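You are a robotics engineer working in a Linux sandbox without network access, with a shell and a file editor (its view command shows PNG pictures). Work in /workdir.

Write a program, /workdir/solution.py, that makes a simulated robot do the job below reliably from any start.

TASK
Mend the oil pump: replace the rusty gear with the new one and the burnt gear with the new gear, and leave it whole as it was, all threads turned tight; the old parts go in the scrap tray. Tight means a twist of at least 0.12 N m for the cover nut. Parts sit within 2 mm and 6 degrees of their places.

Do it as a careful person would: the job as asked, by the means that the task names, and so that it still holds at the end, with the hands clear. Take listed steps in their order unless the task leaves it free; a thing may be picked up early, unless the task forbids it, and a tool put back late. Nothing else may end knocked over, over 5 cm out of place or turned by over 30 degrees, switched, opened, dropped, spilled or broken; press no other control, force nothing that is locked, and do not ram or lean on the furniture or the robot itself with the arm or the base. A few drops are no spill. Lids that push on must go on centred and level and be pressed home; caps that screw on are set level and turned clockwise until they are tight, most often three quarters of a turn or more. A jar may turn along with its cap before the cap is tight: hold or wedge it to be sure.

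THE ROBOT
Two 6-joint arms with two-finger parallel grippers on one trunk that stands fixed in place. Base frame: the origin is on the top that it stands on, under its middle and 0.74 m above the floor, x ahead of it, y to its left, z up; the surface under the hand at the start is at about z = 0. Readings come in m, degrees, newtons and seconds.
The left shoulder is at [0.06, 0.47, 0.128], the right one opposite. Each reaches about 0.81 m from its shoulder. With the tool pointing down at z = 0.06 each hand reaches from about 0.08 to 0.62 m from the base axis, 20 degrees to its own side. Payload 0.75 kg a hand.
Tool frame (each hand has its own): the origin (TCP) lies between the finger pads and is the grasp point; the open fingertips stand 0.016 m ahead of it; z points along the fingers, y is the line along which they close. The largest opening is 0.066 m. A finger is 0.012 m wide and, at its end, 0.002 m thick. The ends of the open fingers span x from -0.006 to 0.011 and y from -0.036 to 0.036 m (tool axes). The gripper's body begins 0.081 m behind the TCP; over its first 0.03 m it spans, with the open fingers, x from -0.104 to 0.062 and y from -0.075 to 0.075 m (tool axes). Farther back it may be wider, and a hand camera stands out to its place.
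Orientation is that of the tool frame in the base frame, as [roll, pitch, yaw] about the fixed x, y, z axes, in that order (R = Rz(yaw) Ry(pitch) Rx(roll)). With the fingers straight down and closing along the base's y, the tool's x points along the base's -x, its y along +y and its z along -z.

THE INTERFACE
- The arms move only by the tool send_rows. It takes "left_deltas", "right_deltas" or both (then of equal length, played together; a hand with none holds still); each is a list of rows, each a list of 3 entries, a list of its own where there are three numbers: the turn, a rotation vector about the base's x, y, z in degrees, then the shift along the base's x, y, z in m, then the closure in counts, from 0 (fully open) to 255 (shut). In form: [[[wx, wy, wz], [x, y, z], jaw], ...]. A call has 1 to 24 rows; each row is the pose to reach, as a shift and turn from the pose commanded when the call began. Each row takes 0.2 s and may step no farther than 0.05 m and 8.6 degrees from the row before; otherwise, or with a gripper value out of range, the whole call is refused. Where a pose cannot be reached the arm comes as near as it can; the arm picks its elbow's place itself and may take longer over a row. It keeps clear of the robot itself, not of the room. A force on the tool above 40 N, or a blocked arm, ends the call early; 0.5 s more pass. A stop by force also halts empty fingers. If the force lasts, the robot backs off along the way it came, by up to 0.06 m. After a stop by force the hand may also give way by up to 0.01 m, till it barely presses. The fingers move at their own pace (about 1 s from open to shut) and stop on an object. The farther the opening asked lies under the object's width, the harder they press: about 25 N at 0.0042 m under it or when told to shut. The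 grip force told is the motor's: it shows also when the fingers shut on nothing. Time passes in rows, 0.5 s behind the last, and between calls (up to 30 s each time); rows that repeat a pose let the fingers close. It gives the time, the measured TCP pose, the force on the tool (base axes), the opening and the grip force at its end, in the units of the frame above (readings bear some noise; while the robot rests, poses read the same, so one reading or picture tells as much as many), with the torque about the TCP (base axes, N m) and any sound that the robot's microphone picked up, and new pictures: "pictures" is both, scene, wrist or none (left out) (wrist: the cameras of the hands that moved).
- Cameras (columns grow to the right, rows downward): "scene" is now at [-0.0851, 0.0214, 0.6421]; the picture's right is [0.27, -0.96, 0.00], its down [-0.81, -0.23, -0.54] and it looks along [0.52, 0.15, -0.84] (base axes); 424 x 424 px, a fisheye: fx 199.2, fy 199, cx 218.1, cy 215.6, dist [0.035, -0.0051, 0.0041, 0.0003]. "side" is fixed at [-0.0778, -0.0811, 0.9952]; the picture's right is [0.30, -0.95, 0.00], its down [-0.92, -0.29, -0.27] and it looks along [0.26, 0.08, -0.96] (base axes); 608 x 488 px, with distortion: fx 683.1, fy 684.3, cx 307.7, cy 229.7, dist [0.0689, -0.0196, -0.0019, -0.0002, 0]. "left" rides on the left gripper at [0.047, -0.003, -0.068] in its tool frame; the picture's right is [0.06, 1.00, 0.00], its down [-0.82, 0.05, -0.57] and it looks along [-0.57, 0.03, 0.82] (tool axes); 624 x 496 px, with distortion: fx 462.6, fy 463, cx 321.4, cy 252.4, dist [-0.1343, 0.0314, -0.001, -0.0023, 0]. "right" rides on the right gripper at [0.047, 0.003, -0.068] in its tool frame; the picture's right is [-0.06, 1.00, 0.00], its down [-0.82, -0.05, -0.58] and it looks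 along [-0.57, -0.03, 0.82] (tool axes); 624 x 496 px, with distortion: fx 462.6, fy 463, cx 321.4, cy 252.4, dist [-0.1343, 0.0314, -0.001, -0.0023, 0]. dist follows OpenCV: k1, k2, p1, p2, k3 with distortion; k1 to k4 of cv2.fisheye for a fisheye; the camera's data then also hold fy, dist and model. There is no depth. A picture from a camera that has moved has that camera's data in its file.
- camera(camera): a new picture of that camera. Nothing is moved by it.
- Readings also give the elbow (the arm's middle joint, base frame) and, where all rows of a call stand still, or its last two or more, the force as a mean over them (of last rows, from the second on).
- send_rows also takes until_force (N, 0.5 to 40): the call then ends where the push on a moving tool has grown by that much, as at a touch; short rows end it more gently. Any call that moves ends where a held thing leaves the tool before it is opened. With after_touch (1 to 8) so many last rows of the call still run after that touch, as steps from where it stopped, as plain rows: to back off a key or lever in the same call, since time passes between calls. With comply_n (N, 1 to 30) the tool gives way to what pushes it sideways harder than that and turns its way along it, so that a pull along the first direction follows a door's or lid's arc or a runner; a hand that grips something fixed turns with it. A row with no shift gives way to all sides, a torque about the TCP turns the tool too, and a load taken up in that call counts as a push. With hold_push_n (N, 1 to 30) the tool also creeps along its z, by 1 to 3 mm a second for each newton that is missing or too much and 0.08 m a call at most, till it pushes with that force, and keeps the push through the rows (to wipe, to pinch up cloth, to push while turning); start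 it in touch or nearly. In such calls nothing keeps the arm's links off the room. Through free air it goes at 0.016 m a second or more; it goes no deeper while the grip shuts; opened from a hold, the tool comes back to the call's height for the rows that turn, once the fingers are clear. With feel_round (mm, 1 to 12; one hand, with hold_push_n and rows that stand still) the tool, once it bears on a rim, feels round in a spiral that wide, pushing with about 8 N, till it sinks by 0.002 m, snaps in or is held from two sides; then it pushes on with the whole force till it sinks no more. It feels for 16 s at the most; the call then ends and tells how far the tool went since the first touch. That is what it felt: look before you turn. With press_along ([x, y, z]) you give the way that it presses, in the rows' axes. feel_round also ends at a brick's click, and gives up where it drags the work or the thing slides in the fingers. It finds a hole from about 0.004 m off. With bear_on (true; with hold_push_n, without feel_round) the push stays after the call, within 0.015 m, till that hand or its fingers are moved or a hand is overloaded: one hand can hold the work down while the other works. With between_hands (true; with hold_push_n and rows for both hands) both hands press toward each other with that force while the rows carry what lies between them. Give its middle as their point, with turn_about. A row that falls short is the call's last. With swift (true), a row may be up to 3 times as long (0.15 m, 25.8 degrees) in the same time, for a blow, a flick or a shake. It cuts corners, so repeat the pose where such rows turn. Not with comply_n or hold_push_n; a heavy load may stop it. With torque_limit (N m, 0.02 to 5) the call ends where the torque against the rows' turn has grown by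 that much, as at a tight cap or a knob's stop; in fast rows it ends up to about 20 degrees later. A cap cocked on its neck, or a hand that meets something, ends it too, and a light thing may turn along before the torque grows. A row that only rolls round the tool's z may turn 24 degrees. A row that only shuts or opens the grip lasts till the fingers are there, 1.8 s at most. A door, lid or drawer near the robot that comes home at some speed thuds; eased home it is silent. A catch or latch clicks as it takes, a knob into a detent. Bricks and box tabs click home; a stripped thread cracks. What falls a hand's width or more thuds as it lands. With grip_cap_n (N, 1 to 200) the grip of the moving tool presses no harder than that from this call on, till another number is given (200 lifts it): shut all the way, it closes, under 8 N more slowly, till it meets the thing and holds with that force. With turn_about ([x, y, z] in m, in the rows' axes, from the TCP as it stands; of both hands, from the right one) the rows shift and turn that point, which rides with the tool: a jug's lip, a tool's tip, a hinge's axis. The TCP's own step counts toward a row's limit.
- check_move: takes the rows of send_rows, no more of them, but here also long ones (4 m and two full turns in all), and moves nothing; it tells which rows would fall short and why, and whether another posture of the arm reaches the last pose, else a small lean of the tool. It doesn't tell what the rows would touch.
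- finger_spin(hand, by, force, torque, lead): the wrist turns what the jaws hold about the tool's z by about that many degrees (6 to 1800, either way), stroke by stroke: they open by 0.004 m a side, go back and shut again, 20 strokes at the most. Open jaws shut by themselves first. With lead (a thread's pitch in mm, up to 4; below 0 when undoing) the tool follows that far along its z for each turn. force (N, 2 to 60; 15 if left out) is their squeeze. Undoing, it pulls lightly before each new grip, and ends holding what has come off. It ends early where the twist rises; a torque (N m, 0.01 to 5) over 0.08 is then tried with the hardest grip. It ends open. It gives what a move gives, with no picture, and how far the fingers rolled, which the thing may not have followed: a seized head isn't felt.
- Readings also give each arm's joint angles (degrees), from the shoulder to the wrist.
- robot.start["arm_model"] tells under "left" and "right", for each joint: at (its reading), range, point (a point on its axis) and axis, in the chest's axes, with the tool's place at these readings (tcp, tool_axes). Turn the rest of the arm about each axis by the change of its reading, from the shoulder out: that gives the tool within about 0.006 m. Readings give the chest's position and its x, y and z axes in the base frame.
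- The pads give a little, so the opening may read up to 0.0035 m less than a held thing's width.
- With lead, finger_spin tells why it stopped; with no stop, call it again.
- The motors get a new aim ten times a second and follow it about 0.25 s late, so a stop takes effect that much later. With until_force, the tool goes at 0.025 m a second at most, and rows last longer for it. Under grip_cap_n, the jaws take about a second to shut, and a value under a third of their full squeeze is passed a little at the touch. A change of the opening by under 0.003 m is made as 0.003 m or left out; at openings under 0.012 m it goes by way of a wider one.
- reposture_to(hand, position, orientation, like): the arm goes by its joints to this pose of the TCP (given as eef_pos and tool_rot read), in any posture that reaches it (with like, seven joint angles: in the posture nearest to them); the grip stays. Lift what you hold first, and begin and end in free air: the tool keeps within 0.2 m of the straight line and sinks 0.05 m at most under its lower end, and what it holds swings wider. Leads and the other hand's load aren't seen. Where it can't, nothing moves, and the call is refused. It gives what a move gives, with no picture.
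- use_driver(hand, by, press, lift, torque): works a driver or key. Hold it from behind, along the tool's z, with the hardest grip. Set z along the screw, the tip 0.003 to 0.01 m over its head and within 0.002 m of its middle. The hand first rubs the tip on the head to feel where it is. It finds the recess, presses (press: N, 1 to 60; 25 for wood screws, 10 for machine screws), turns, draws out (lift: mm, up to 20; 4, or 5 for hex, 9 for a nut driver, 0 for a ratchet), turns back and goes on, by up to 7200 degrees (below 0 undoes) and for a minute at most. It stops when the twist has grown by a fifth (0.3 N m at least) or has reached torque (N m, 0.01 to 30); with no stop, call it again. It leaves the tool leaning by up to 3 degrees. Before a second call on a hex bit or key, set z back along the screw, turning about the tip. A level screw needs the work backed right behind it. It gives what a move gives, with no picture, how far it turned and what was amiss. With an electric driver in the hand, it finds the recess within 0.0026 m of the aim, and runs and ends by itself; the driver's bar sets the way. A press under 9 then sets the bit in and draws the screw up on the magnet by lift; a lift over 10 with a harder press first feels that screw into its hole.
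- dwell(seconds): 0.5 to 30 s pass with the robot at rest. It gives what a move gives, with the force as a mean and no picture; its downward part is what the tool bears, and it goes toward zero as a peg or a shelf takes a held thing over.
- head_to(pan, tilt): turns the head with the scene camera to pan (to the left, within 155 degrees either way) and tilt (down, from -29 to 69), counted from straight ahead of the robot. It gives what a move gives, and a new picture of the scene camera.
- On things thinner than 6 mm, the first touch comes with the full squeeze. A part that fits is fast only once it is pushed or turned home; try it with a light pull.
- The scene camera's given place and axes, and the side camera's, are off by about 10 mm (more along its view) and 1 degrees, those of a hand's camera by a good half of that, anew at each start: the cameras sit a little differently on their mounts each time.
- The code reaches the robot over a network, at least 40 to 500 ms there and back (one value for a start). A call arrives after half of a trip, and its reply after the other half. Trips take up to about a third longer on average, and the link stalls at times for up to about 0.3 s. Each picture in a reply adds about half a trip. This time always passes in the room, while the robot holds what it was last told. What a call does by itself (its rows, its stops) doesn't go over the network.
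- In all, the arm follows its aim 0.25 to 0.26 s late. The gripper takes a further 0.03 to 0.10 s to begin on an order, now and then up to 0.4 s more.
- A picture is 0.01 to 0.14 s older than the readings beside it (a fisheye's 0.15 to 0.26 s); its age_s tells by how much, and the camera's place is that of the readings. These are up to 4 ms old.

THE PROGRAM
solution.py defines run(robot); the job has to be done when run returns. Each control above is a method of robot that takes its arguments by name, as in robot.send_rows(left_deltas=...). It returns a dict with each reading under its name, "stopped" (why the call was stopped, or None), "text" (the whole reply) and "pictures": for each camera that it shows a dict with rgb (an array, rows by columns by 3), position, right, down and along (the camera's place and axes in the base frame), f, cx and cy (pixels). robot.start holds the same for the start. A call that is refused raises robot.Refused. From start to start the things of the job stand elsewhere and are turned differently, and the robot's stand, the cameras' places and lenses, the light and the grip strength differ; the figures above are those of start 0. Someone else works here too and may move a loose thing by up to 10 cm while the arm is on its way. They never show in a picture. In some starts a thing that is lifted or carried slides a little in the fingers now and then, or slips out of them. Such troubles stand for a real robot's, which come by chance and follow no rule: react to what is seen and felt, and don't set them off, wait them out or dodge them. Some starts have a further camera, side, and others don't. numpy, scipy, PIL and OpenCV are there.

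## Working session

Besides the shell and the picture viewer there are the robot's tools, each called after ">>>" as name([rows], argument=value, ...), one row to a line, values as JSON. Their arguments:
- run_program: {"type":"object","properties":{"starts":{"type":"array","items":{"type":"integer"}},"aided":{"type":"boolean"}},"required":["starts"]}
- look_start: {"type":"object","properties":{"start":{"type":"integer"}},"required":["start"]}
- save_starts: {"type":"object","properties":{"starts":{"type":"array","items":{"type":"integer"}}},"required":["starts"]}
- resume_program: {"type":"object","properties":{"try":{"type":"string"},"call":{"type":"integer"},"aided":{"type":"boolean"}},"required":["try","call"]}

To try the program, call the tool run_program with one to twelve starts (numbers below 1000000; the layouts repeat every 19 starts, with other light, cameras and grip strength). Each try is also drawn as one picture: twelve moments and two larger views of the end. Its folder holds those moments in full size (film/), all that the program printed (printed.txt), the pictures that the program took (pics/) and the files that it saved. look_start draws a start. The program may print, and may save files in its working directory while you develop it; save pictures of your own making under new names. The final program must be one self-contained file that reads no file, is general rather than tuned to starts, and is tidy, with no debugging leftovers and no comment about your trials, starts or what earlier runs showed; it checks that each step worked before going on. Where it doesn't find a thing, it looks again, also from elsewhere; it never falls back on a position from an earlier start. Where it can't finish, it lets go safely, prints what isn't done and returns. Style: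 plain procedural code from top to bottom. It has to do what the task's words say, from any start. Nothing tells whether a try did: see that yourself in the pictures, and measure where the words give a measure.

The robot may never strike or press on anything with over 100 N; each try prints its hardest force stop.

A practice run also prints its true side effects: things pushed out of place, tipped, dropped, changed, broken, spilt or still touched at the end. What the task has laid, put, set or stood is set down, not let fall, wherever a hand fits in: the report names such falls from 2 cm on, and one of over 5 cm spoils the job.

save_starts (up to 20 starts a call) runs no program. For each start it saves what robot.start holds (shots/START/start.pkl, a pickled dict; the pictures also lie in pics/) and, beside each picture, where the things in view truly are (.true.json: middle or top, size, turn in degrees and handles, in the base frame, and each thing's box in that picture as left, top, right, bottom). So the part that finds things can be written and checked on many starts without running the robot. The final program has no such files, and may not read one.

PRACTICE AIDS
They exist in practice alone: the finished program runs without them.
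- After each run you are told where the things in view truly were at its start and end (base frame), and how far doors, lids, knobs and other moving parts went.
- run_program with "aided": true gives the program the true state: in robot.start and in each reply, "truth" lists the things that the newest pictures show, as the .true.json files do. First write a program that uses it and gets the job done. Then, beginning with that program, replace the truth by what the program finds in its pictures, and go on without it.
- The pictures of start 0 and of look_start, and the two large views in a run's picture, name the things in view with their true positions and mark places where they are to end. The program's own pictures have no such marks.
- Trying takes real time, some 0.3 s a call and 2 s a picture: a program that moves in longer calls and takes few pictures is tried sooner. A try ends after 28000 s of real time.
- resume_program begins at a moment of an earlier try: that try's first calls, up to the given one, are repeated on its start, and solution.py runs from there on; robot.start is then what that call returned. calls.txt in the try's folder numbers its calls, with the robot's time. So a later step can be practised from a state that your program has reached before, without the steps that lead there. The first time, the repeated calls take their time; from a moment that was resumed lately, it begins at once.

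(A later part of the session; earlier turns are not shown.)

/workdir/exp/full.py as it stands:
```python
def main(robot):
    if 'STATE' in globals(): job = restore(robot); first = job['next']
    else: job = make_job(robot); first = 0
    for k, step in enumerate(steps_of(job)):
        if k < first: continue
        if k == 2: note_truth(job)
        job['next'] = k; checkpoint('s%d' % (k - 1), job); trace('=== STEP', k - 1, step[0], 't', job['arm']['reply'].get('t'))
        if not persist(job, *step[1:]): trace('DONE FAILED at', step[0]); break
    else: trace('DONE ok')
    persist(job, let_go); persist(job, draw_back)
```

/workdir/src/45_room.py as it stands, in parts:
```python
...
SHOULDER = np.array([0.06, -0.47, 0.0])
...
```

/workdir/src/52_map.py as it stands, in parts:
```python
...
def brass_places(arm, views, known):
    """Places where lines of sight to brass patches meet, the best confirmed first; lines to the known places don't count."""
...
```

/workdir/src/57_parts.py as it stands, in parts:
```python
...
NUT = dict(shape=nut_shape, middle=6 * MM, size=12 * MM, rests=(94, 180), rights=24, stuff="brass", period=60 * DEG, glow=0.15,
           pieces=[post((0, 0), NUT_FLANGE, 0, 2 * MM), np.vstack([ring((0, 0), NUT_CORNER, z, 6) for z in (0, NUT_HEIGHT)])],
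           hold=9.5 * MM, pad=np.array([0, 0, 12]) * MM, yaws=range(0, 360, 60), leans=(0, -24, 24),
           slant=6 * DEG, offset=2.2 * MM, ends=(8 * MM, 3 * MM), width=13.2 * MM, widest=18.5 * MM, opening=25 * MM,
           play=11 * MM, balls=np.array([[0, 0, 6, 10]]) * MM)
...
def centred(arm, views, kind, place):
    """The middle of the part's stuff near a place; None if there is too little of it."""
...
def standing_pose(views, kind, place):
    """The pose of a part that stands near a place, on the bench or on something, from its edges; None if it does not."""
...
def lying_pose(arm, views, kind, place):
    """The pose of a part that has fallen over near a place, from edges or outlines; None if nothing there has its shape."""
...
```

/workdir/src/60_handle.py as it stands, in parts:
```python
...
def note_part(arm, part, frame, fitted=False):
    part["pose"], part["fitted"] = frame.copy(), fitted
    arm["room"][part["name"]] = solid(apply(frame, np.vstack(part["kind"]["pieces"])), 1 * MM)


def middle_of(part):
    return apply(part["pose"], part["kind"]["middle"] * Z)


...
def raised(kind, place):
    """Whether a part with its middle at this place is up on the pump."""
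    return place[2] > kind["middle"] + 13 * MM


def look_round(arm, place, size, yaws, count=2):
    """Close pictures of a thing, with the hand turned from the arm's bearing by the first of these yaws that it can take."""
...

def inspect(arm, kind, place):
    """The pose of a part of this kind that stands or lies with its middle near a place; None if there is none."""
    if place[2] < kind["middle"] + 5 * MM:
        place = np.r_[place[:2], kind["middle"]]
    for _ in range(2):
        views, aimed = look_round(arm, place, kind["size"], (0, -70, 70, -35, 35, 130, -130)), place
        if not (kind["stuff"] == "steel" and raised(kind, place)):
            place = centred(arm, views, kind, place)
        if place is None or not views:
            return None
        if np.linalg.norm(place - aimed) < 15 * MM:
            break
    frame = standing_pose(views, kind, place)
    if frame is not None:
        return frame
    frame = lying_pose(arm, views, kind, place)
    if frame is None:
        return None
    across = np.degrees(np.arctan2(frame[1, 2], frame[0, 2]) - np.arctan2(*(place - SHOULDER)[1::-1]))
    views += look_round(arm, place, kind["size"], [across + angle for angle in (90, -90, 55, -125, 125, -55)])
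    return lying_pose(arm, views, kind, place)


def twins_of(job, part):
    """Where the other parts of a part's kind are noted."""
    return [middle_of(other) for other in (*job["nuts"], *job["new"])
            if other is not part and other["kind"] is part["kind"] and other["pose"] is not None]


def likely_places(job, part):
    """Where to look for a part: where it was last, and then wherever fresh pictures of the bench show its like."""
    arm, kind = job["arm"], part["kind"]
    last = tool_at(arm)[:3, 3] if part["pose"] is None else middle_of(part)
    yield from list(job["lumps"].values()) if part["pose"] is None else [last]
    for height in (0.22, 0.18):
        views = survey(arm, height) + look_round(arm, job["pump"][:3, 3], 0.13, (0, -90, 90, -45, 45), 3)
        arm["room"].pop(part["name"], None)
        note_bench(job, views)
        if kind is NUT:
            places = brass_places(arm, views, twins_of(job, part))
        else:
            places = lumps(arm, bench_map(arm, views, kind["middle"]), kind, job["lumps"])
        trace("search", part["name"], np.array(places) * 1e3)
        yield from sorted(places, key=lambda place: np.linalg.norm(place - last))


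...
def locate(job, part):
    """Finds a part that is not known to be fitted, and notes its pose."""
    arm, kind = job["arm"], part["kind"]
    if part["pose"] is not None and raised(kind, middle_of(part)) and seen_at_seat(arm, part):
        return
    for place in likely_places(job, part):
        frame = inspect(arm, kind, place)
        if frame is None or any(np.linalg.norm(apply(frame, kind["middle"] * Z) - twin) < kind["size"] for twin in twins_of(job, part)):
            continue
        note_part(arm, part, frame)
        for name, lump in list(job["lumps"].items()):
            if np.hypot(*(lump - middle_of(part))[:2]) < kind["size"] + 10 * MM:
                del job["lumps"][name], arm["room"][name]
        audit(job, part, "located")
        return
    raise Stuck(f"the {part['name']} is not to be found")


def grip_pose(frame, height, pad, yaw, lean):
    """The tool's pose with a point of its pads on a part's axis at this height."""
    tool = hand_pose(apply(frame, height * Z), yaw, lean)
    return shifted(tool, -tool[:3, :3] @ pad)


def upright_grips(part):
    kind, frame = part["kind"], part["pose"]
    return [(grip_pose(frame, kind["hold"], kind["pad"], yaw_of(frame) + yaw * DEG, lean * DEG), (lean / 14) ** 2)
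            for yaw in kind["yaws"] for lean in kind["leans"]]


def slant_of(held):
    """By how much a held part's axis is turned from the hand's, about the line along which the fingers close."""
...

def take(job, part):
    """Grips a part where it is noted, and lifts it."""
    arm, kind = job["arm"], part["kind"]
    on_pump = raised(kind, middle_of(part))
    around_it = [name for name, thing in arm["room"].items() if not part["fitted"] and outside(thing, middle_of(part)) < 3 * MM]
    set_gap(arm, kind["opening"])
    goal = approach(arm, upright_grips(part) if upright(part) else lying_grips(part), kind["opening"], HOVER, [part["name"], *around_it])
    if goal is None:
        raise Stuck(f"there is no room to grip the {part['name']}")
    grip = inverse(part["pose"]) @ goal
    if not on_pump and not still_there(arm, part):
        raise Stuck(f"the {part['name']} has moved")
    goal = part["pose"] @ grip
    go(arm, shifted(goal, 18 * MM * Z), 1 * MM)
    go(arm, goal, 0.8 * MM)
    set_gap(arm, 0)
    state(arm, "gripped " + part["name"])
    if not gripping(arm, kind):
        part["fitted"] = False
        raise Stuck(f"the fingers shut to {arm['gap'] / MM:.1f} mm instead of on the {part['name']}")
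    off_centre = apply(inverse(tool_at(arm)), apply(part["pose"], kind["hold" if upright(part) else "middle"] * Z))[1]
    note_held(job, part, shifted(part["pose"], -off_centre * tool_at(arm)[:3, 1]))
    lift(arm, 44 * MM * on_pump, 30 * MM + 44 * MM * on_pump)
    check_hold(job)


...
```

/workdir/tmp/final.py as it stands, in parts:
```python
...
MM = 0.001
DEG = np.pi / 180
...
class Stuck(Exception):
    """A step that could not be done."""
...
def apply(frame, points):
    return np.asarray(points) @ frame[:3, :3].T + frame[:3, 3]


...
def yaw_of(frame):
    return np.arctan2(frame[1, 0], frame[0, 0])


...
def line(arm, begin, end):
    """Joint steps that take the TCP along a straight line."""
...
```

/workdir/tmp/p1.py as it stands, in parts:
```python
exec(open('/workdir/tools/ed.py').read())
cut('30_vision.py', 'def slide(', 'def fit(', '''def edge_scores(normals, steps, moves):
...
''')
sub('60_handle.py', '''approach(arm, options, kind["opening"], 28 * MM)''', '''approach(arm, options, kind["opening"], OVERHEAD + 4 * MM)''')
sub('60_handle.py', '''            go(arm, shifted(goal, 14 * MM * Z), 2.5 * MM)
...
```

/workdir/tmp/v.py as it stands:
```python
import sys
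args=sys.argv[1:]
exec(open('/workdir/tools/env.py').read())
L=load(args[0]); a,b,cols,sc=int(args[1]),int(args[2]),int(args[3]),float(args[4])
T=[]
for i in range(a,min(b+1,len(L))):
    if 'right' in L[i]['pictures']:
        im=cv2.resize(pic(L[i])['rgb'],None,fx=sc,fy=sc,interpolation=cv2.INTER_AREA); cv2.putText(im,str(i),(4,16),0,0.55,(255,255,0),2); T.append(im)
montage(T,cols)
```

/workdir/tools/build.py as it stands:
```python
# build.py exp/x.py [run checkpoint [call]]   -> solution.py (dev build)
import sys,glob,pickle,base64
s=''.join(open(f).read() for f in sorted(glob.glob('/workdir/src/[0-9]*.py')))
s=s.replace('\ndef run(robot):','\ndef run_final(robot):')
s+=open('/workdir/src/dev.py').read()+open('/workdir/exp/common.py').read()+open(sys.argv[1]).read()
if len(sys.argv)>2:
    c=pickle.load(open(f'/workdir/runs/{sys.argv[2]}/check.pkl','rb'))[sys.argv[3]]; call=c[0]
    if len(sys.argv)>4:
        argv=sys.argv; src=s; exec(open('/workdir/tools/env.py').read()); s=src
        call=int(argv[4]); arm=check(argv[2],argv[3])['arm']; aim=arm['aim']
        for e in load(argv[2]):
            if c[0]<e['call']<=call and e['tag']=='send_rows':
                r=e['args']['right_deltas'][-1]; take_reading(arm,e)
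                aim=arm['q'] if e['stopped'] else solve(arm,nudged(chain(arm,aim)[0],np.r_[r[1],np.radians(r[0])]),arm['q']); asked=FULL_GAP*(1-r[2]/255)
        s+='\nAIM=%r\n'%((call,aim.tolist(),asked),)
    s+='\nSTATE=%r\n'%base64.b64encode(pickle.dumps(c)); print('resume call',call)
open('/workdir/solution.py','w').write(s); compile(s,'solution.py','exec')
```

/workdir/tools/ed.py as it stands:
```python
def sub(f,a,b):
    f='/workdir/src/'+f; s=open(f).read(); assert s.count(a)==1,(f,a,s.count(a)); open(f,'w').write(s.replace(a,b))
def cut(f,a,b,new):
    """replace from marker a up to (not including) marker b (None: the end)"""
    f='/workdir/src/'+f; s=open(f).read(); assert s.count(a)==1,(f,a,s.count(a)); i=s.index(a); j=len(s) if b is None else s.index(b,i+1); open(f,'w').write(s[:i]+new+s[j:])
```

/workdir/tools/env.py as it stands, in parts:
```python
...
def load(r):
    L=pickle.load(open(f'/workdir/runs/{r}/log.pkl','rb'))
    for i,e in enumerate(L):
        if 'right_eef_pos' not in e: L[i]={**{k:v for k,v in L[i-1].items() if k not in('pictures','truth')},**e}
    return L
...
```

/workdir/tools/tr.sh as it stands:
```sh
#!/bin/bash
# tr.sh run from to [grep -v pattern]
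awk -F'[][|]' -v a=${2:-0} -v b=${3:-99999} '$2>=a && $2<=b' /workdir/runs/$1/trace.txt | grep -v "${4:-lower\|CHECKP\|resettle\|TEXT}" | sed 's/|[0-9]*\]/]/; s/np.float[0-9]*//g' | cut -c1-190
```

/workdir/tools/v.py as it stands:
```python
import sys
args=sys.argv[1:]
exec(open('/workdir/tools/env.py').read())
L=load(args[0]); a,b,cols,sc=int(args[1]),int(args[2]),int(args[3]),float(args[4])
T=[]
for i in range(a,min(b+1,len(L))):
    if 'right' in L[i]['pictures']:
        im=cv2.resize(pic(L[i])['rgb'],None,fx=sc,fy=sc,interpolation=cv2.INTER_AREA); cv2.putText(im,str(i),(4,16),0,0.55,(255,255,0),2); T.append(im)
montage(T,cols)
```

```bash
cd /workdir && grep -v "lower\|pull\|twist\|pinpoint" runs/039_start12/trace.txt | awk -F'[][|]' '$2>=510 && $2<=900' | cut -c1-250
```

```text
[514|514] seated 0.790 241 [-0.41 -0.35 -0.07 -0.02 0.15 9.68]
[514|514] mesh -9.522
[516|516] LAG [ 0.35 0.04 1.37 0.03 -0.43 0.87] [3.2, 3.6, 1.2]
[520|520] standing 0.359 107 0.343 0.012
[520|520] standing 0.360 107 0.624 0.753
[520|520] toppled [(0.86, 39), (0.85, 39), (0.85, 39), (0.8, 38), (0.77, 141), (0.45, 38)]
[527|527] toppled [(0.86, 39), (0.86, 39), (0.86, 39), (0.86, 39), (0.49, 137), (0.46, 38)]
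[527|527] AUDIT located new gear 1 at [ 226.23 -318.23 23.04] err [-0.1 -0.2 -0. ] tilt 39/39
[531|531] hover outline new gear 1 0.799
[540|540] gripped new gear 1 tip [ 218.41 -317.42 32.04] yaw -6.7 tilt 0.0 gap 11.0 31.300 F [0.1, 0.1, -0.3] Mz -0.040 None
[545|545] hold new gear 1 1.000 74 [ 0.15 -0.05 -0.13 0.11 0.07 -0.05] 11.000
[545|545] AUDIT held new gear 1 at [ 209.95 -210.79 83.03] err [ 0.2 0.3 -0. ] tilt 1/1
[567|567] set down new gear 1 [ 210. -210. 0.] tilt 0.000 lean -39.042 height 0.552
[576|576] standing 1.000 296 0.266 0.020
[576|576] AUDIT located new gear 1 at [ 212.64 -208.11 26.27] err [ 0.6 0.7 -0.3] tilt 0/0
[580|580] hover new gear 1 1.000 155 [-0.08 0.08 -0.04 -0. -0.02 -0.06]
[595|595] gripped new gear 1 tip [ 211.93 -206.77 37.34] yaw 61.4 tilt 0.3 gap 10.8 32.400 F [1.7, 3.0, -0.1] Mz -0.020 None
[596|596] TROUBLE the new gear 1 slipped out of the fingers None
[597|597] TEXT halted 28] chest axes: [[1.0, 0.0, 0.0], [0.0, 1.0, 0.0], [0.0, 0.0, 1.0]] head pan, tilt: [-4.9, 50.0] stopped in row 1 (right hand): the held thing left the tool; the commanded pose is now the measured one
[600|600] LAG [-0.04 -0.62 1.7 0.44 -0.96 -0.08] [-2.9, -7.1, -1.9]
[606|606] seated 0.801 241 [-0.38 -0.37 0.28 -0.28 0.13 9.66]
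[606|606] mesh 0.018
[618|618] standing 0.223 66 -0.343 0.013
[618|618] standing 0.290 85 -2.712 2.626
[618|618] toppled [(0.76, 38), (0.75, 38), (0.42, 37), (0.36, 128), (0.36, 39), (0.32, 43)]
[626|626] toppled [(0.79, 38), (0.79, 38), (0.79, 38), (0.38, 39), (0.38, 39), (0.33, 40)]
[626|626] AUDIT located new gear 1 at [ 205.91 -193.71 23.17] err [ 0.3 0.3 -0.2] tilt 39/39
[630|630] hover outline new gear 1 0.770
[640|640] gripped new gear 1 tip [ 202.92 -181.29 32.26] yaw 102.4 tilt 0.5 gap 10.8 32.300 F [-1.3, -1.0, 0.1] Mz 0.000 None
[641|641] TROUBLE the new gear 1 slipped out of the fingers None
[642|642] TEXT halted 28] chest axes: [[1.0, 0.0, 0.0], [0.0, 1.0, 0.0], [0.0, 0.0, 1.0]] head pan, tilt: [-4.9, 50.0] stopped in row 1 (right hand): the held thing left the tool; the commanded pose is now the measured one
[645|645] LAG [-0.04 -0.14 1.21 0.48 -1.45 0.1 ] [-2.9, -6.8, -0.8]
[651|651] seated 0.751 226 [-0.33 -0.31 0.55 0.15 -0.09 9.85]
[651|651] mesh -0.186
[663|663] standing 0.264 79 -0.146 0.012
[663|663] standing 0.271 80 -1.416 2.299
[663|663] toppled [(0.84, 38), (0.84, 38), (0.84, 38), (0.5, 39), (0.43, 38), (0.42, 38)]
[670|670] toppled [(0.85, 38), (0.85, 38), (0.85, 38), (0.48, 39), (0.41, 39), (0.4, 38)]
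[670|670] AUDIT located new gear 1 at [ 224.99 -198.16 22.96] err [ 0.2 -0.3 0. ] tilt 39/39
[674|674] hover outline new gear 1 0.669
[687|687] gripped new gear 1 tip [ 239. -195.31 32.2 ] yaw 13.3 tilt 0.2 gap 10.8 31.400 F [0.4, -0.1, -0.2] Mz 0.030 None
[692|692] hold new gear 1 0.983 113 [ 0.01 0.18 -0.26 -0.35 -0.35 -0.15] 10.800
[692|692] AUDIT held new gear 1 at [ 206.54 -208.86 82.95] err [0.7 0.4 0.1] tilt 1/0
[714|714] set down new gear 1 [ 210. -210. 0.] tilt 0.000 lean 38.716 height -0.015
[723|723] standing 1.000 297 0.040 0.020
[723|723] AUDIT located new gear 1 at [ 212.61 -206.74 26.04] err [-0.4 0.3 -0. ] tilt 0/0
[727|727] hover new gear 1 0.987 151 [-0.05 -0.1 0.24 0. -0.02 0. ]
[738|738] gripped new gear 1 tip [ 213.24 -205.75 37.55] yaw 68.4 tilt 0.2 gap 11.0 32.600 F [1.0, 2.2, 0.4] Mz 0.000 None
[740|740] hold new gear 1 0.924 73 [ 0.32 0.24 0.17 -0.28 0.41 -0.01] 11.000
[740|740] AUDIT held new gear 1 at [ 210.25 -210.09 54.38] err [-0.1 0.6 -0.4] tilt 1/1
[740|740] held well? [-1.21 0.02 0.44] 0.410
[744|744] LAG [ 0.03 0.56 1.46 -0.01 -1.06 -0.07] [0.4, 1.5, 0.2]
[745|745] hold new gear 1 0.782 61 [-0.22 -0.03 -0.12 0.13 -0.27 -0.21] 11.000
[745|745] AUDIT held new gear 1 at [231.64 -0.21 88.64] err [-0.4 -0.3 -0.6] tilt 0/0
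[745|745] held well? [-1.21 0.09 0.32] 0.222
[775|775] inserted new gear 1 -0.897
[784|784] seated 0.973 287 [-0.26 0.27 0.18 -0.08 -0.12 0.31]
[784|784] === STEP 8 put the burnt gear in the scrap tray t 1047.100
[794|794] gripped burnt gear tip [230.55 -37.38 52.84] yaw 75.0 tilt 0.3 gap 10.8 31.900 F [-0.1, 0.2, -0.1] Mz 0.010 None
[809|809] tray check 888 647 0 1024
[821|821] into tray -1.370 82.969 39.000
[827|827] in tray burnt gear 1305.000
[827|827] === STEP 9 fit the new gear 2 t 1090.700
[833|833] seated 0.990 283 [-0.05 0.46 -0.34 -0.08 -0.14 0.24]
[833|833] mesh 9.604
[839|839] standing 0.990 295 -0.597 0.028
[839|839] AUDIT located new gear 2 at [104.67 -35.84 25.4 ] err [-0.4 0.4 0.6] tilt 0/0
[843|843] hover new gear 2 0.993 152 [-0.21 -0.01 0.48 -0.02 -0.01 0.02]
[854|854] gripped new gear 2 tip [107.05 -36.18 36.44] yaw 6.2 tilt 0.2 gap 10.8 31.900 F [0.4, 2.6, 0.4] Mz -0.010 None
[856|856] hold new gear 2 0.929 79 [ 0.02 0.13 0.03 -0.14 0.02 0.38] 10.800
[856|856] AUDIT held new gear 2 at [104.38 -36.78 52.88] err [-0.1 0.4 0.1] tilt 0/1
[856|856] held well? [ 0.04 0.02 -0.42] 0.321
[861|861] hold new gear 2 0.874 76 [ 0.16 0.1 -0.21 -0.09 0.16 -0.04] 10.800
[861|861] AUDIT held new gear 2 at [230.85 -36.6 86.29] err [ 0.4 0.1 -0.3] tilt 0/0
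[861|861] held well? [ 0.08 0.05 -0.63] 0.479
[880|880] inserted new gear 2 -0.410
[889|889] seated 0.973 287 [ 0.39 0.29 0.09 -0.09 -0.06 -1.59]
[889|889] === STEP 10 fit the cover t 1161.200
[895|895] standing 0.921 258 -0.885 0.063
[895|895] AUDIT located cover at [ 107.89 -217.39 11.62] err [-0.7 -0. 1.4] tilt 0/0
[899|899] hover cover 0.901 91 [-0.02 0.22 -0.1 -0.01 -0.01 0.12]
```

```bash
cd /workdir && cat > tmp/t2.py <<'EOF'
exec(open('/workdir/tools/env.py').read())
L=load(sys.argv[1]); name=sys.argv[4] if len(sys.argv)>4 else 'new gear'
last=None
for i in range(int(sys.argv[2]),min(len(L),int(sys.argv[3]))):
    T=[t for t in L[i].get('truth') or [] if t['name']==name and 'centre' in t]
    s=[(tuple(np.round(np.array(t['centre'])*1e3).astype(int).tolist()),t['tilt']) for t in T]
    if L[i]['pictures'] and s!=last: print(i,'t',L[i].get('t'),'tcp',np.array(L[i]['right_eef_pos'])*1e3,s); last=s
EOF
python tmp/t2.py 039_start109 490 640; python tools/v.py 039_start109 526 568 3 0.6
```

```text
490 t 710.5 tcp [217.1 -79.8 131.1] [((108, -198, 20), 90), ((338, -268, 26), 0)]
496 t 723.7 tcp [ 328.8 -281.1  112.1] [((108, -198, 20), 90), ((294, -229, 21), 90)]
558 t 828.9 tcp [ 255.5 -270.   112.6] [((262, -254, 26), 0), ((298, -223, 21), 87)]
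```

View /workdir/tmp/a.png

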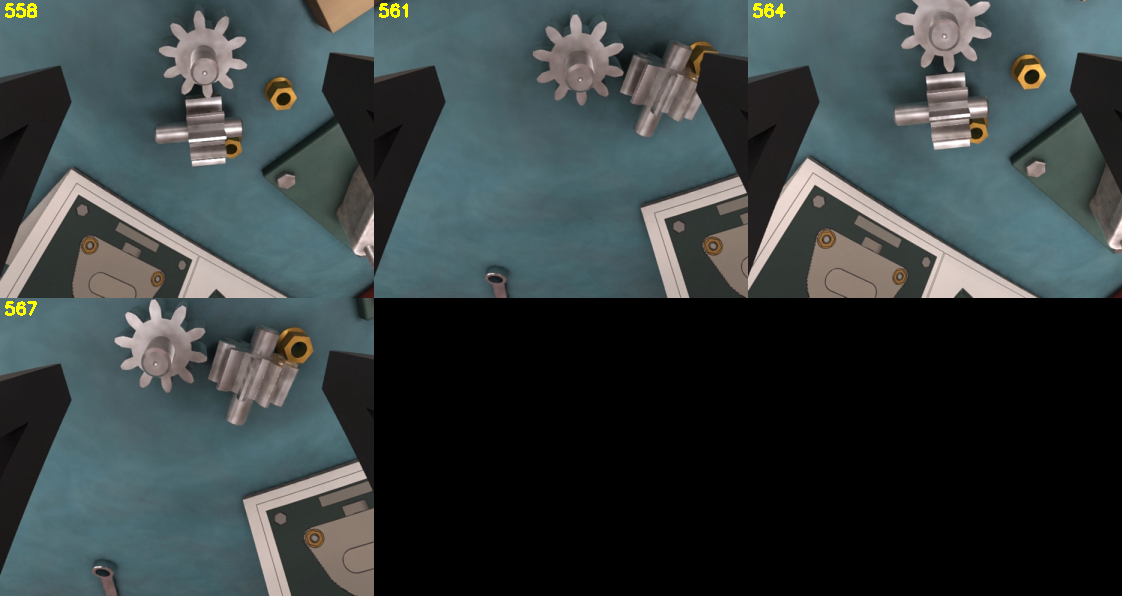

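```bash
cd /workdir && cat > tmp/p2.py <<'EOF'
exec(open('/workdir/tools/ed.py').read())
cut('60_handle.py', 'def inspect(', 'def likely_places(', '''def inspect(arm, kind, place):
    """The pose of a part of this kind that stands or lies with its middle near a place; None if there is none."""
    told = place = np.r_[place[:2], kind["middle"]] if place[2] < kind["middle"] + 5 * MM else place
    for _ in range(2):
        views, aimed = look_round(arm, place, kind["size"], (0, -70, 70, -35, 35, 130, -130)), place
        if not (kind["stuff"] == "steel" and raised(kind, place)):
            place = centred(arm, views, kind, place)
        if place is None or not views:
            return None
        if np.linalg.norm(place - aimed) < 15 * MM:
            break
    guesses = (place, told) if 4 * MM < np.linalg.norm(place - told) < kind["size"] else (place,)
    for guess in guesses:
        frame = standing_pose(views, kind, guess)
        if frame is not None:
            return frame
    for guess in guesses:
        frame = lying_pose(arm, views, kind, guess)
        if frame is not None:
            across = np.degrees(np.arctan2(frame[1, 2], frame[0, 2]) - np.arctan2(*(guess - SHOULDER)[1::-1]))
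            views += look_round(arm, guess, kind["size"], [across + angle for angle in (90, -90, 55, -125, 125, -55)])
            return lying_pose(arm, views, kind, np.r_[apply(frame, kind["middle"] * Z)[:2], guess[2]])
    return None


def twins_of(job, part):
    return [other for other in (*job["nuts"], *job["new"]) if other is not part and other["kind"] is part["kind"]]


def twin_places(job, part):
    """Where the other parts of a part's kind are noted."""
    return [middle_of(other) for other in twins_of(job, part) if other["pose"] is not None]


''')
sub('60_handle.py', 'brass_places(arm, views, twins_of(job, part))', 'brass_places(arm, views, twin_places(job, part))')
sub('60_handle.py', 'for twin in twins_of(job, part)):', 'for twin in twin_places(job, part)):')
sub('60_handle.py', 'yield from list(job["lumps"].values()) if part["pose"] is None else [last]', 'yield from list(job["lumps"].values())[:1] if part["pose"] is None else [last]')
sub('60_handle.py', '''def upright_grips(part):
    kind, frame = part["kind"], part["pose"]
    return [(grip_pose(frame, kind["hold"], kind["pad"], yaw_of(frame) + yaw * DEG, lean * DEG), (lean / 14) ** 2)
            for yaw in kind["yaws"] for lean in kind["leans"]]
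''', '''def upright_grips(part):
    """Grips from above; as a last resort a nut is gripped off its flats, and turns into line."""
    kind, frame = part["kind"], part["pose"]
    return [(grip_pose(frame, kind["hold"], kind["pad"], yaw_of(frame) + yaw * DEG, lean * DEG),
             (lean / 14) ** 2 + 30 * (yaw not in kind["yaws"]))
            for yaw in (range(0, 360, 20) if kind is NUT else kind["yaws"]) for lean in kind["leans"]]
''')
sub('60_handle.py', '''    if goal is None:
        raise Stuck(f"there is no room to grip the {part['name']}")
''', '''    if goal is None:
        trade(job, part)
        raise Stuck(f"there is no room to grip the {part['name']}")
''')
sub('60_handle.py', '''def take(job, part):''', '''def trade(job, part):
    """Lets a part that the fingers cannot get at change roles with a loose one of its kind, if there is one."""
    for other in twins_of(job, part):
        if not other["fitted"] and not raised(part["kind"], middle_of(part)):
            locate(job, other)
            hemmed_in = part["pose"]
            note_part(job["arm"], part, other["pose"])
            return note_part(job["arm"], other, hemmed_in)


def take(job, part):''')
EOF
python tmp/p2.py && python tools/build.py exp/full.py 039_start109 s7 && tools/sum.sh 039 | cut -c1-1500 | grep -A1 "start15\|start0"
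```

```text
resume call 487
== 039_start0
misfit1.087; F19; F19; F19; tray1/e50/l39; 531 standing 0.258 77 ; 531 standing 0.262 78 ; 581 set down new gear 1 [ 240. -210. 0.] tilt 90.000 lean -38.065 height -0.468; 590 standing 0.279 82 ; 590 standing 0.327 97 ; ins0; tray1/e62/l39; ins0; ins-0; stud[-0.5 0.7 2.0]; T17+10; stud[-1.1 0.7 -0.1]; T17+5; stud[-0.8 0.6 -0.8 ]; T17+10
--
== 039_start15
misfit0.989; F19; F19; F18; tray-1/e50/l39; ins-5; tray-1/e78/l39; 699 search new gear 2 [[ 270.67 -59.67 0. ] [ 448.71 -490.71 0. ]]; 705 standing 0.306 90 ; 705 standing 0.279 82 ; ins-5; ins-0; stud[ 0.3 -0.0 -0.2]; T17+5; stud[ 0.5 0.1 -0.5]; T17+10; stud[-0.0 0.7 0.4]; T17+5
```

>>> resume_program(try="039_start109", call=487, aided=true)

```text
start 109: the program ran to its end; ended at 1892 s after 821 calls; force stops 0; side effects: none; picture: runs/040_start109/film.png
truly, at the start (base frame, m): new gear middle [0.108, -0.198, 0.02], turned -102.0 degrees; new gear middle [0.338, -0.268, 0.026], turned -116.0 degrees; pump cover middle [0.236, -0.07, 0.061], turned -90.0 degrees; cover nut middle [0.2, -0.023, 0.063], turned -90.0 degrees; cover nut middle [0.2, -0.117, 0.063], turned -90.0 degrees; cover nut middle [0.272, -0.07, 0.063], turned -90.0 degrees; scrap tray top [0.274, 0.179, 0.004], turned -63.0 degrees; leaflet middle [0.5, -0.056, 0.133], turned -92.0 degrees; scrap tray middle [0.274, 0.179, 0.014], turned -63.0 degrees; gear rack middle [0.168, -0.282, 0.01], turned -99.0 degrees; spanner middle [0.5, -0.47, 0.004], turned -30.0 degrees
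truly, at the end (base frame, m): new gear middle [0.23, -0.088, 0.042], turned 2.0 degrees; new gear middle [0.23, -0.051, 0.042], turned -21.0 degrees; pump cover middle [0.237, -0.069, 0.061], turned -90.0 degrees; cover nut middle [0.2, -0.023, 0.063], turned 89.0 degrees; cover nut middle [0.2, -0.117, 0.063], turned -93.0 degrees; cover nut middle [0.272, -0.07, 0.063], turned 88.0 degrees; rusty gear middle [0.256, 0.219, 0.027], turned -155.0 degrees; burnt gear middle [0.291, 0.167, 0.027], turned -65.0 degrees; scrap tray top [0.274, 0.179, 0.004], turned -63.0 degrees; gear rack middle [0.168, -0.282, 0.01], turned -99.0 degrees; spanner middle [0.5, -0.47, 0.004], turned -30.0 degrees; scrap tray middle [0.274, 0.179, 0.014], turned -63.0 degrees
Trouble: the nut 3 has slid in the fingers.
[1304|817] DONE ok
```

```bash
cd /workdir; tools/tr.sh 040_start109 480 1400 "lower\|pull\|twist\|pinpoint\|LAG\|resettle\|AUDIT held" | cut -c1-170 | head -120
```

```text
[487] === STEP 7 fit the new gear 1 t 706.400
[493] seated 0.782 222 [-0.31 -0.06 0.14 -0.16 0.16 0.78]
[493] mesh -0.685
[539] bench: rack [ 176.18 -284.3 ] [75.74 31.61] lumps [[ 301.29 -227.14 0. ] [ 120.5 -198.75 0. ]]
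[539] search new gear 1 [[ 301.29 -227.14 0. ] [ 120.5 -198.75 0. ]]
[545] standing 0.275 84 -0.323 0.026
[545] standing 0.298 89 -1.229 2.529
[545] toppled [(0.74, 90), (0.6, 90), (0.6, 89), (0.56, 91), (0.52, 89), (0.48, 88)]
[551] toppled [(0.78, 89), (0.72, 90), (0.62, 89), (0.6, 89), (0.55, 90), (0.55, 90)]
[551] AUDIT located new gear 1 at [ 302.31 -231.76 21.58] err [ 0.5 -0.2 -0.6] tilt 90/90
[555] hover outline new gear 1 0.248
[561] gripped new gear 1 tip [ 311.11 -239.5 20.47] yaw 137.2 tilt 49.7 gap 10.9 32.800 F [4.1, 1.4, -0.5] Mz 0.090 None
[592] set down new gear 1 [114. -42. 0.] tilt 0.000 lean -40.204 height 0.338
[601] standing 1.000 305 -0.509 0.060
[601] AUDIT located new gear 1 at [115.48 -41.4 25.49] err [-0.1 0. 0.5] tilt 0/0
[605] hover new gear 1 1.000 119 [ 0.45 -0.28 0.51 -0. -0.01 -0.08]
[614] gripped new gear 1 tip [114.16 -39.68 36.55] yaw 124.1 tilt 0.0 gap 10.9 32.800 F [0.7, 5.5, 1.4] Mz 0.010 None
[616] hold new gear 1 0.853 58 [ 0.13 0.36 0.22 -0.49 0.49 -0.02] 10.900
[616] held well? [-0.12 -0.03 -0.23] 0.663
[622] hold new gear 1 0.833 55 [-0.19 -0.35 0.09 0.53 -0.25 0.09] 10.900
[622] held well? [-0.11 0.03 -0.15] 0.312
[646] inserted new gear 1 0.339
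[655] seated 0.977 298 [ 0.24 -0.21 0.13 -0.01 -0.22 -2.16]
[655] === STEP 8 put the burnt gear in the scrap tray t 939.600
[665] gripped burnt gear tip [240.92 -88.1 53.36] yaw 74.3 tilt 0.0 gap 10.9 33.000 F [-1.8, -1.2, 0.0] Mz -0.040 None
[680] tray check 338 221 0 454
[694] into tray 1.164 63.774 39.000
[700] in tray burnt gear 1323.000
[700] === STEP 9 fit the new gear 2 t 989.000
[706] seated 0.993 294 [ 0.06 -0.33 0.07 -0.03 -0.07 33.84]
[706] mesh 2.946
[712] standing 0.249 76 0.044 0.002
[712] standing 0.255 79 -1.226 1.101
[712] toppled [(0.81, 89), (0.8, 89), (0.69, 89), (0.69, 89), (0.54, 91), (0.5, 90)]
[718] toppled [(0.76, 90), (0.75, 90), (0.66, 89), (0.66, 89), (0.53, 89), (0.47, 89)]
[718] AUDIT located new gear 2 at [ 116.9 -200.2 19.9] err [0.1 0.8 0.1] tilt 90/90
[723] hover outline new gear 2 0.250
[733] gripped new gear 2 tip [ 104.37 -196.8 18.53] yaw -13.4 tilt 49.8 gap 10.9 33.300 F [0.7, -2.2, 0.8] Mz 0.020 None
[763] set down new gear 2 [114. -42. 0.] tilt 0.000 lean -40.470 height 0.996
[772] standing 1.000 307 -0.214 0.056
[772] AUDIT located new gear 2 at [113.46 -43.46 25.79] err [-0.1 0.1 0.2] tilt 0/0
[776] hover new gear 2 0.985 135 [-0.02 -0.04 0.12 -0.01 -0.02 0.02]
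[783] gripped new gear 2 tip [115.52 -41.59 36.49] yaw 22.9 tilt 0.3 gap 10.9 32.900 F [0.8, 5.5, 0.6] Mz -0.020 None
[785] hold new gear 2 0.928 64 [-0.02 -0.04 0.17 0.16 -0.07 0.8 ] 10.900
[785] held well? [ 0.17 0.08 -0.26] 0.431
[789] hold new gear 2 0.739 51 [-0.01 0.22 -0.18 -0.29 0. 0.13] 10.900
[789] held well? [ 0.16 0.07 -0.45] 0.182
[821] inserted new gear 2 0.567
[830] seated 0.964 296 [ 0.15 0.11 0.17 -0.13 -0.17 -0.45]
[830] === STEP 10 fit the cover t 1170.000
[836] standing 0.921 258 -1.454 0.062
[836] AUDIT located cover at [ 9.8 -159.54 11.05] err [-0.4 1. 1.9] tilt 0/0
[840] hover cover 0.865 77 [ 0.08 0.19 -0.22 -0.01 -0.01 0.01]
[852] gripped cover tip [ 4.77 -162.99 9.72] yaw 119.7 tilt 0.3 gap 21.5 32.800 F [0.2, -0.7, -0.4] Mz 0.030 None
[854] hold cover 0.963 26 [-0.15 0. -0.28 0.38 0.2 0.31] 21.500
[854] held well? [-0.82 0.1 0.11] 0.496
[858] hold cover 0.964 27 [ 0.01 0.02 -0.01 0.08 -0.02 0.01] 21.500
[858] held well? [-0.8 0.14 0.09] 0.579
[882] inserted cover -0.112
[891] seated 0.774 223 [ 0.71 0.88 0.15 0.12 -0.51 0.01]
[891] === STEP 11 fit and tighten the nut 1 t 1249.100
[897] standing 0.987 152 0.371 0.028
[897] AUDIT located nut 1 at [ 126.18 -107.1 6.87] err [-0.4 0.6 0.1] tilt 0/0
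[901] hover nut 1 0.929 78 [-0.16 0.36 0. -0. 0. 0.13]
[911] gripped nut 1 tip [ 126.64 -106.45 6.95] yaw -0.4 tilt 0.0 gap 12.9 32.800 F [-0.4, -0.5, 0.7] Mz -0.010 None
[913] hold nut 1 0.984 61 [-0.13 -0.02 0.1 0.38 -0.76 0.59] 12.900
[913] held well? [0.62 0.05 1.18] 0.881
[913] strokes nut 1 0 120 0.194
[917] hold nut 1 0.952 60 [-0.12 -0.01 0.39 -0.07 0.26 -0.79] 12.900
[917] held well? [0.46 0.03 1.58] 0.625
[934] hold nut 1 0.855 53 [ 0.54 0.04 0.27 -0.21 0.28 -0.05] 12.900
[934] on stud [ 0.25 -0.26 0.29]
[937] strokes nut 1 240 120 0.209
[981] tight after 17 5.000 running 0.018
[981] tight tip [210.35 -25.14 62.32] yaw 116.5 tilt 0.7 gap 13.2 33.300 F [1.8, 3.6, 2.6] Mz 0.240 None
[983] === STEP 12 fit and tighten the nut 2 t 1407.800
[991] standing 1.000 170 0.599 0.030
[991] AUDIT located nut 2 at [ 259.68 -200.31 7.1 ] err [ 0.4 -0.3 -0.1] tilt 0/0
[995] hover nut 2 0.905 76 [-0.2 -0.06 0.43 -0.01 0.02 -0.23]
[1008] gripped nut 2 tip [ 259.76 -201.03 6.25] yaw 19.1 tilt 0.0 gap 12.9 33.300 F [0.9, 0.3, -0.4] Mz -0.070 None
[1010] hold nut 2 0.935 58 [-0.3 0.06 0.43 -0.02 -0.61 0.42] 12.900
[1010] held well? [-0.15 0.06 0.15] 0.574
[1010] strokes nut 2 0 120 0.189
[1014] hold nut 2 0.781 50 [-0.15 -0.07 0.32 0.13 0.09 0.94] 12.900
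[1014] held well? [-0.32 0.01 0.47] 0.488
[1041] hold nut 2 0.905 57 [ 0.01 0.06 0.32 -0.37 1.15 -0.89] 12.900
[1041] on stud [ 0.12 -0.23 0.19]
[1044] strokes nut 2 240 120 0.199
[1100] tight after 17 5.000 running 0.004
[1100] tight tip [ 209.26 -118.72 62.5 ] yaw 116.0 tilt 0.6 gap 12.9 32.800 F [1.4, 0.6, 2.1] Mz 0.210 None
[1102] === STEP 13 fit and tighten the nut 3 t 1597.000
[1109] standing 1.000 163 0.709 0.014
[1109] AUDIT located nut 3 at [ 306.22 -196.41 7.21] err [-0.2 -0.6 -0.2] tilt 0/0
[1113] hover nut 3 0.928 77 [ 0.2 -0.14 0.55 -0.02 0.01 -0.07]
[1116] gripped nut 3 tip [ 306.33 -196.98 6.14] yaw 60.2 tilt 0.1 gap 12.9 33.300 F [2.5, 3.1, 1.2] Mz 0.040 None
[1118] hold nut 3 0.984 61 [-0.01 0.05 0.76 0. -0.41 -0.17] 12.900
[1118] held well? [-0.36 0.05 0.13] 0.437
[1118] strokes nut 3 0 120 0.155
[1122] hold nut 3 0.677 42 [-0.09 -0.03 -0.03 0.42 -0.24 -0.02] 12.900
[1122] held well? [-0.41 0.09 0.1 ] 0.846
[1147] hold nut 3 0.492 30 [-2.18 -0.38 -2.33 1.46 -0.88 -0.34] 12.900
[1147] hold nut 3 0.523 34 [-4.92 -0.15 0.35 -0.62 -6. -2.88] 12.900
[1154] hold nut 3 0.525 32 [-2.14 -0.51 -2.52 1.76 -1.01 0.93] 12.900
[1154] hold nut 3 0.594 38 [-4.43 0.12 -1.21 -0.25 -7.56 -1.09] 12.900
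[1154] TROUBLE the nut 3 has slid in the fingers None
[1159] hold nut 3 0.754 46 [-2.49 -0.01 -2.43 0.15 -2.08 0.03] 12.900
[1181] set down nut 3 [129. -63. 0.] tilt 0.000 lean -0.659 height 1.918
[1190] standing 0.981 152 0.140 0.023
[1190] AUDIT located nut 3 at [131.21 -65.18 6.64] err [-0.1 0.7 0.4] tilt 0/0
[1194] hover nut 3 0.948 73 [-0.03 0.43 0.14 -0. 0. -0.16]
[1199] gripped nut 3 tip [130.84 -64.69 5.17] yaw 0.9 tilt 0.2 gap 12.9 32.400 F [-0.8, 0.5, 1.0] Mz 0.000 None
[1201] hold nut 3 1.000 62 [-0.27 0.02 0.32 0.17 -0.56 0.06] 12.900
[1201] held well? [-0.53 0.05 -0.29] 0.624
[1201] strokes nut 3 0 120 0.155
[1205] hold nut 3 0.742 46 [-0.1 0.06 0.06 -0.15 -0.25 -0.14] 12.900
[1205] held well? [-0.59 0.08 -0.22] 0.774
[1230] hold nut 3 0.806 50 [ 1.3 -0.05 0.79 -0.41 0.87 -0.07] 12.900
[1230] on stud [0.15 0.21 0.09]
[1233] strokes nut 3 240 120 0.171
[1302] tight after 17 5.000 running 0.021
```

```bash
cd /workdir && cat tools/calls.py; python tools/calls.py 040_start109 634 668 | cut -c1-170; tools/tr.sh 040_start109 1120 1160 "XXX"
```

```text
import sys
args=sys.argv[1:]
exec(open('/workdir/tools/fric.py').read().replace("if __name__=='__main__':","if False:"))
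arm,S=series(args[0]); 
try: A=check(args[0],'s1')['arm']; arm['offsets'],arm['rise']=A['offsets'],A['rise']
except Exception: pass
for s in S:
    if int(args[1])<=s['i']<=int(args[2]):
        t=tool_at(arm,s['q'])
        print(s['i'],'n%d'%s['n'],'tip',(apply(t,TIP*Z)*1e3).round(1),'daim',((s['aim']-s['prev'])/DEG).round(1),'lag',((s['aim']-s['q'])/DEG).round(1),'F',s['F'],'g%.1f'%(s['gap']*1e3))
634 n9 tip [273.2 -78.4  95.7] daim [ 13.1  14.5 -26.4  -0.5  12.5 -46.1] lag [ 0.2  0.7 -1.4 -0.6 -0.1  0. ] F [-4.  -6.8 -2.5] g12.9
635 n1 tip [273.3 -78.1  95.9] daim [-0. -0.  0.  0. -0. -0.] lag [ 0.2  0.6 -1.3 -0.6 -0.2  0.2] F [-3.1 -6.  -1.1] g12.9
636 n1 tip [275.7 -74.3  87.4] daim [-0.3 -1.4  2.7  0.  -3.8  0.1] lag [-0.1 -0.7 -0.4 -0.6 -0.5  0.5] F [4.3 8.3 0.7] g12.9
637 n1 tip [275.1 -76.5  85.6] daim [-0.  -0.1  0.4  0.   0.4  0.2] lag [-0.  -0.8 -0.5 -0.5 -0.1  0.6] F [ 4.4  7.3 -0.3] g12.9
638 n1 tip [275.4 -75.6  77. ] daim [ 0.1  1.9  0.9 -0.  -1.7 -0.3] lag [ 0.1  0.3  0.1 -0.6 -0.9  0.4] F [ 0.2 -1.3  1.5] g12.9
639 n1 tip [275.5 -75.5  75.9] daim [-0.  -1.3  0.5  0.1 -0.2  0.3] lag [ 0.1 -1.   0.3 -0.5 -0.6  0.6] F [3.1 6.3 0. ] g12.9
640 n1 tip [274.9 -76.9  74.6] daim [ 0.  -0.2  0.1 -0.   0.2  0. ] lag [ 0.1 -1.3  0.2 -0.6 -0.6  0.7] F [5. 8. 0.] g12.9
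641 n1 tip [274.6 -77.4  76.3] daim [-0.  -0.3  0.2 -0.  -0.1  0. ] lag [ 0.1 -1.2  0.2 -0.6 -0.7  0.7] F [ 4.1  7.5 -0.9] g12.9
642 n3 tip [273.6 -79.2  76.7] daim [-0.1 -0.1  0.   0.   0.3 -0. ] lag [-0.  -1.  -0.2 -0.6 -0.4  0.5] F [ 3.2  5.4 -1.5] g12.9
643 n3 tip [274.9 -77.2  77. ] daim [-0.  -0.  -0.  -0.  -0.4  0. ] lag [-0.  -0.8 -0.5 -0.6  0.2  0.3] F [ 2.9  6.6 -1.9] g12.9
644 n1 tip [274.7 -77.7  77.1] daim [ 0.1  0.4  0.3  0.  -0.4  0.2] lag [ 0.1 -0.4 -0.2 -0.5 -0.4  0.4] F [2.  3.7 0.7] g12.9
645 n3 tip [275.1 -77.1  76.9] daim [ 0.   0.   0.   0.   0.3 -0. ] lag [ 0.1 -0.4 -0.3 -0.5  0.2  0.6] F [ 2.9  3.8 -0.2] g12.9
646 n1 tip [274.9 -77.7  76.8] daim [ 0.  -0.   0.1 -0.1 -0.4 -0.2] lag [ 0.1 -0.4 -0.2 -0.5 -0.3  0.5] F [2.6 6.  0. ] g12.9
647 n3 tip [273.2 -79.7  74.8] daim [ 0.   0.   0.   0.   0.3 -0. ] lag [ 0.1 -0.5 -0.5 -0.7 -0.3  0.5] F [-0.1 -1.1 -1.9] g12.9
648 n3 tip [275.  -76.9  78. ] daim [-0.1 -0.8  0.  -0.  -0.5  0. ] lag [ 0.  -0.7 -0.7 -0.7  0.3  0.6] F [ 4.3  7.6 -1.7] g12.9
649 n1 tip [274.6 -77.8  77.9] daim [ 0.1  0.3  0.4  0.1 -0.4 -0.1] lag [ 0.1 -0.3 -0.4 -0.5 -0.2  0.5] F [3.2 5.7 0.5] g12.9
650 n3 tip [273.7 -79.3  77.2] daim [ 0.   0.   0.   0.   0.3 -0. ] lag [ 0.2 -0.3 -0.6 -0.6 -0.1  0.6] F [ 0.7  1.2 -1.6] g12.9
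651 n3 tip [274.9 -77.3  76.9] daim [-0.  -0.  -0.  -0.  -0.4  0. ] lag [ 0.1 -0.2 -0.7 -0.6  0.2  0.5] F [ 2.3  5.3 -0.2] g12.9
652 n1 tip [274.2 -78.6  76. ] daim [ 0.  -0.2  0.5 -0.  -0.4  0. ] lag [ 0.2 -0.4 -0.5 -0.7 -0.3  0.6] F [3.  7.  0.4] g12.9
653 n3 tip [274.9 -79.6  78. ] daim [ 0.  -0.7  0.  -0.   0.1  0. ] lag [ 0.3 -0.8 -0.5 -0.7 -0.3  0.9] F [ 2.4  4.  -2. ] g12.9
654 n3 tip [275.5 -78.2  77.9] daim [ 0.1  1.1 -0.   0.  -0.4  0. ] lag [ 0.3  0.3 -0.6 -0.6 -0.3  0.7] F [ 0.4  0.2 -0.7] g12.9
655 n3 tip [274.6 -76.2  77.7] daim [ 0.1 -0.   0.  -0.  -0.1  0. ] lag [ 0.2  0.3 -0.6 -0.6  0.   0.5] F [0.1 0.6 1. ] g12.9
656 n3 tip [275.1 -76.6  77.6] daim [-0.2  0.  -0.   0.   0.1  0. ] lag [ 0.1  0.3 -0.6 -0.6  0.1  0.7] F [-0.4  1.6  0.8] g12.9
657 n1 tip [274.8 -77.5  77.1] daim [ 0.1 -0.7  0.3 -0.  -0.3 -0. ] lag [ 0.2 -0.4 -0.4 -0.6 -0.3  0.7] F [ 2.9  4.1 -1.3] g12.9
658 n2 tip [276.3 -78.5  72.4] daim [-0.   1.7 -0.   0.   0.  -0. ] lag [ 0.4  0.9 -0.7 -0.5  0.2  0.7] F [1.8 1.2 1.7] g12.9
659 n2 tip [274.1 -79.1  71.3] daim [ 0.  -0.1  0.  -0.  -0.   0. ] lag [ 0.2  0.7 -0.8 -0.5 -0.   0.7] F [-1.6 -3.1  1.3] g12.9
660 n1 tip [274.1 -79.2  71.3] daim [-0. -0.  0. -0. -0.  0.] lag [ 0.2  0.6 -0.8 -0.6 -0.1  0.7] F [-2.4 -3.8  1.6] g12.9
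661 n1 tip [272.2 -82.4  75. ] daim [-0.  -2.  -0.1 -0.   0.8 -0.1] lag [ 0.2 -0.9 -0.8 -0.6 -0.5  0.7] F [ 2.1  2.  -4. ] g12.9
662 n1 tip [272.4 -82.2  76.2] daim [-0.   0.5 -0.6  0.1  0.6 -0. ] lag [ 0.2 -0.2 -1.5 -0.6  0.1  0.6] F [ 1.   0.9 -2.6] g12.9
663 n1 tip [273.1 -80.   86.5] daim [-0.  -0.9 -1.1 -0.   0.8 -0. ] lag [ 0.2 -0.6 -1.4 -0.7 -0.2  0.7] F [-0.1 -1.1 -3.2] g12.9
664 n1 tip [273.7 -79.   91.4] daim [ 0.   0.2 -0.9 -0.1  1.4 -0.1] lag [ 0.2 -0.4 -1.3 -0.8  0.1  0.7] F [-0.8 -1.1 -3.3] g12.9
666 n1 tip [274.7 -77.6  98.9] daim [ 0.2  2.3 -3.2 -0.1  3.7  0.6] lag [ 0.4  0.8 -1.4 -0.7  0.1  0.5] F [-3.  -6.7 -0.3] g12.9
667 n1 tip [274.6 -77.3  99.1] daim [-0. -0.  0.  0. -0.  0.] lag [ 0.3  0.7 -1.2 -0.7 -0.2  0.4] F [-3.3 -4.5 -1.4] g12.9
668 n1 tip [274.4 -77.3 100.3] daim [-0.1 -0.7  0.1  0.2 -0.   0.1] lag [ 0.2 -0.  -0.9 -0.6 -0.5  0.6] F [-1.1 -2.2 -1.7] g12.9
[1122] hold nut 3 0.677 42 [-0.09 -0.03 -0.03 0.42 -0.24 -0.02] 12.900
[1122] AUDIT held nut 3 at [280.67 -73.25 96.29] err [ 0.4 -0.5 -0.3] tilt 0/0
[1122] held well? [-0.41 0.09 0.1 ] 0.846
[1144] pinpoint 11 [0.4 0.49 0.08]
[1147] hold nut 3 0.492 30 [-2.18 -0.38 -2.33 1.46 -0.88 -0.34] 12.900
[1147] hold nut 3 0.523 34 [-4.92 -0.15 0.35 -0.62 -6. -2.88] 12.900
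[1154] hold nut 3 0.525 32 [-2.14 -0.51 -2.52 1.76 -1.01 0.93] 12.900
[1154] hold nut 3 0.594 38 [-4.43 0.12 -1.21 -0.25 -7.56 -1.09] 12.900
[1154] TROUBLE the nut 3 has slid in the fingers None
[1157] LAG [ 0.13 -1.11 1.26 -0.06 -0.43 0.07] [1.3, 8.3, -0.5]
[1159] hold nut 3 0.754 46 [-2.49 -0.01 -2.43 0.15 -2.08 0.03] 12.900
[1159] AUDIT held nut 3 at [131.26 -64.81 68.09] err [ 0.9 0.3 -1.1] tilt 2/7
```

```bash
cd /workdir && python tools/build.py exp/full.py && python tools/final.py tmp/final.py && wc -l tmp/final.py
```

```text
unused top-level: []
flat_pose unused  undefined  shadows {'z'}
finger_shape unused {'eye'} undefined  shadows 
plate_edges unused  undefined  shadows {'z'}
cover_edges unused  undefined  shadows {'z'}
cover_shape unused  undefined  shadows {'z'}
gear_shape unused {'eye'} undefined  shadows 
leaflet_shape unused {'eye'} undefined  shadows 
block unused  undefined  shadows {'z'}
tuck unused  undefined  shadows {'z'}
note_pump_bulk unused  undefined  shadows {'z'}
whole_gear_shape unused  undefined  shadows {'z', 'piece'}
match unused  undefined  shadows {'piece'}
measure_hold unused  undefined  shadows {'z'}
recover unused  undefined  shadows {'z'}
lines 2110 longest 139
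2110 tmp/final.py
```

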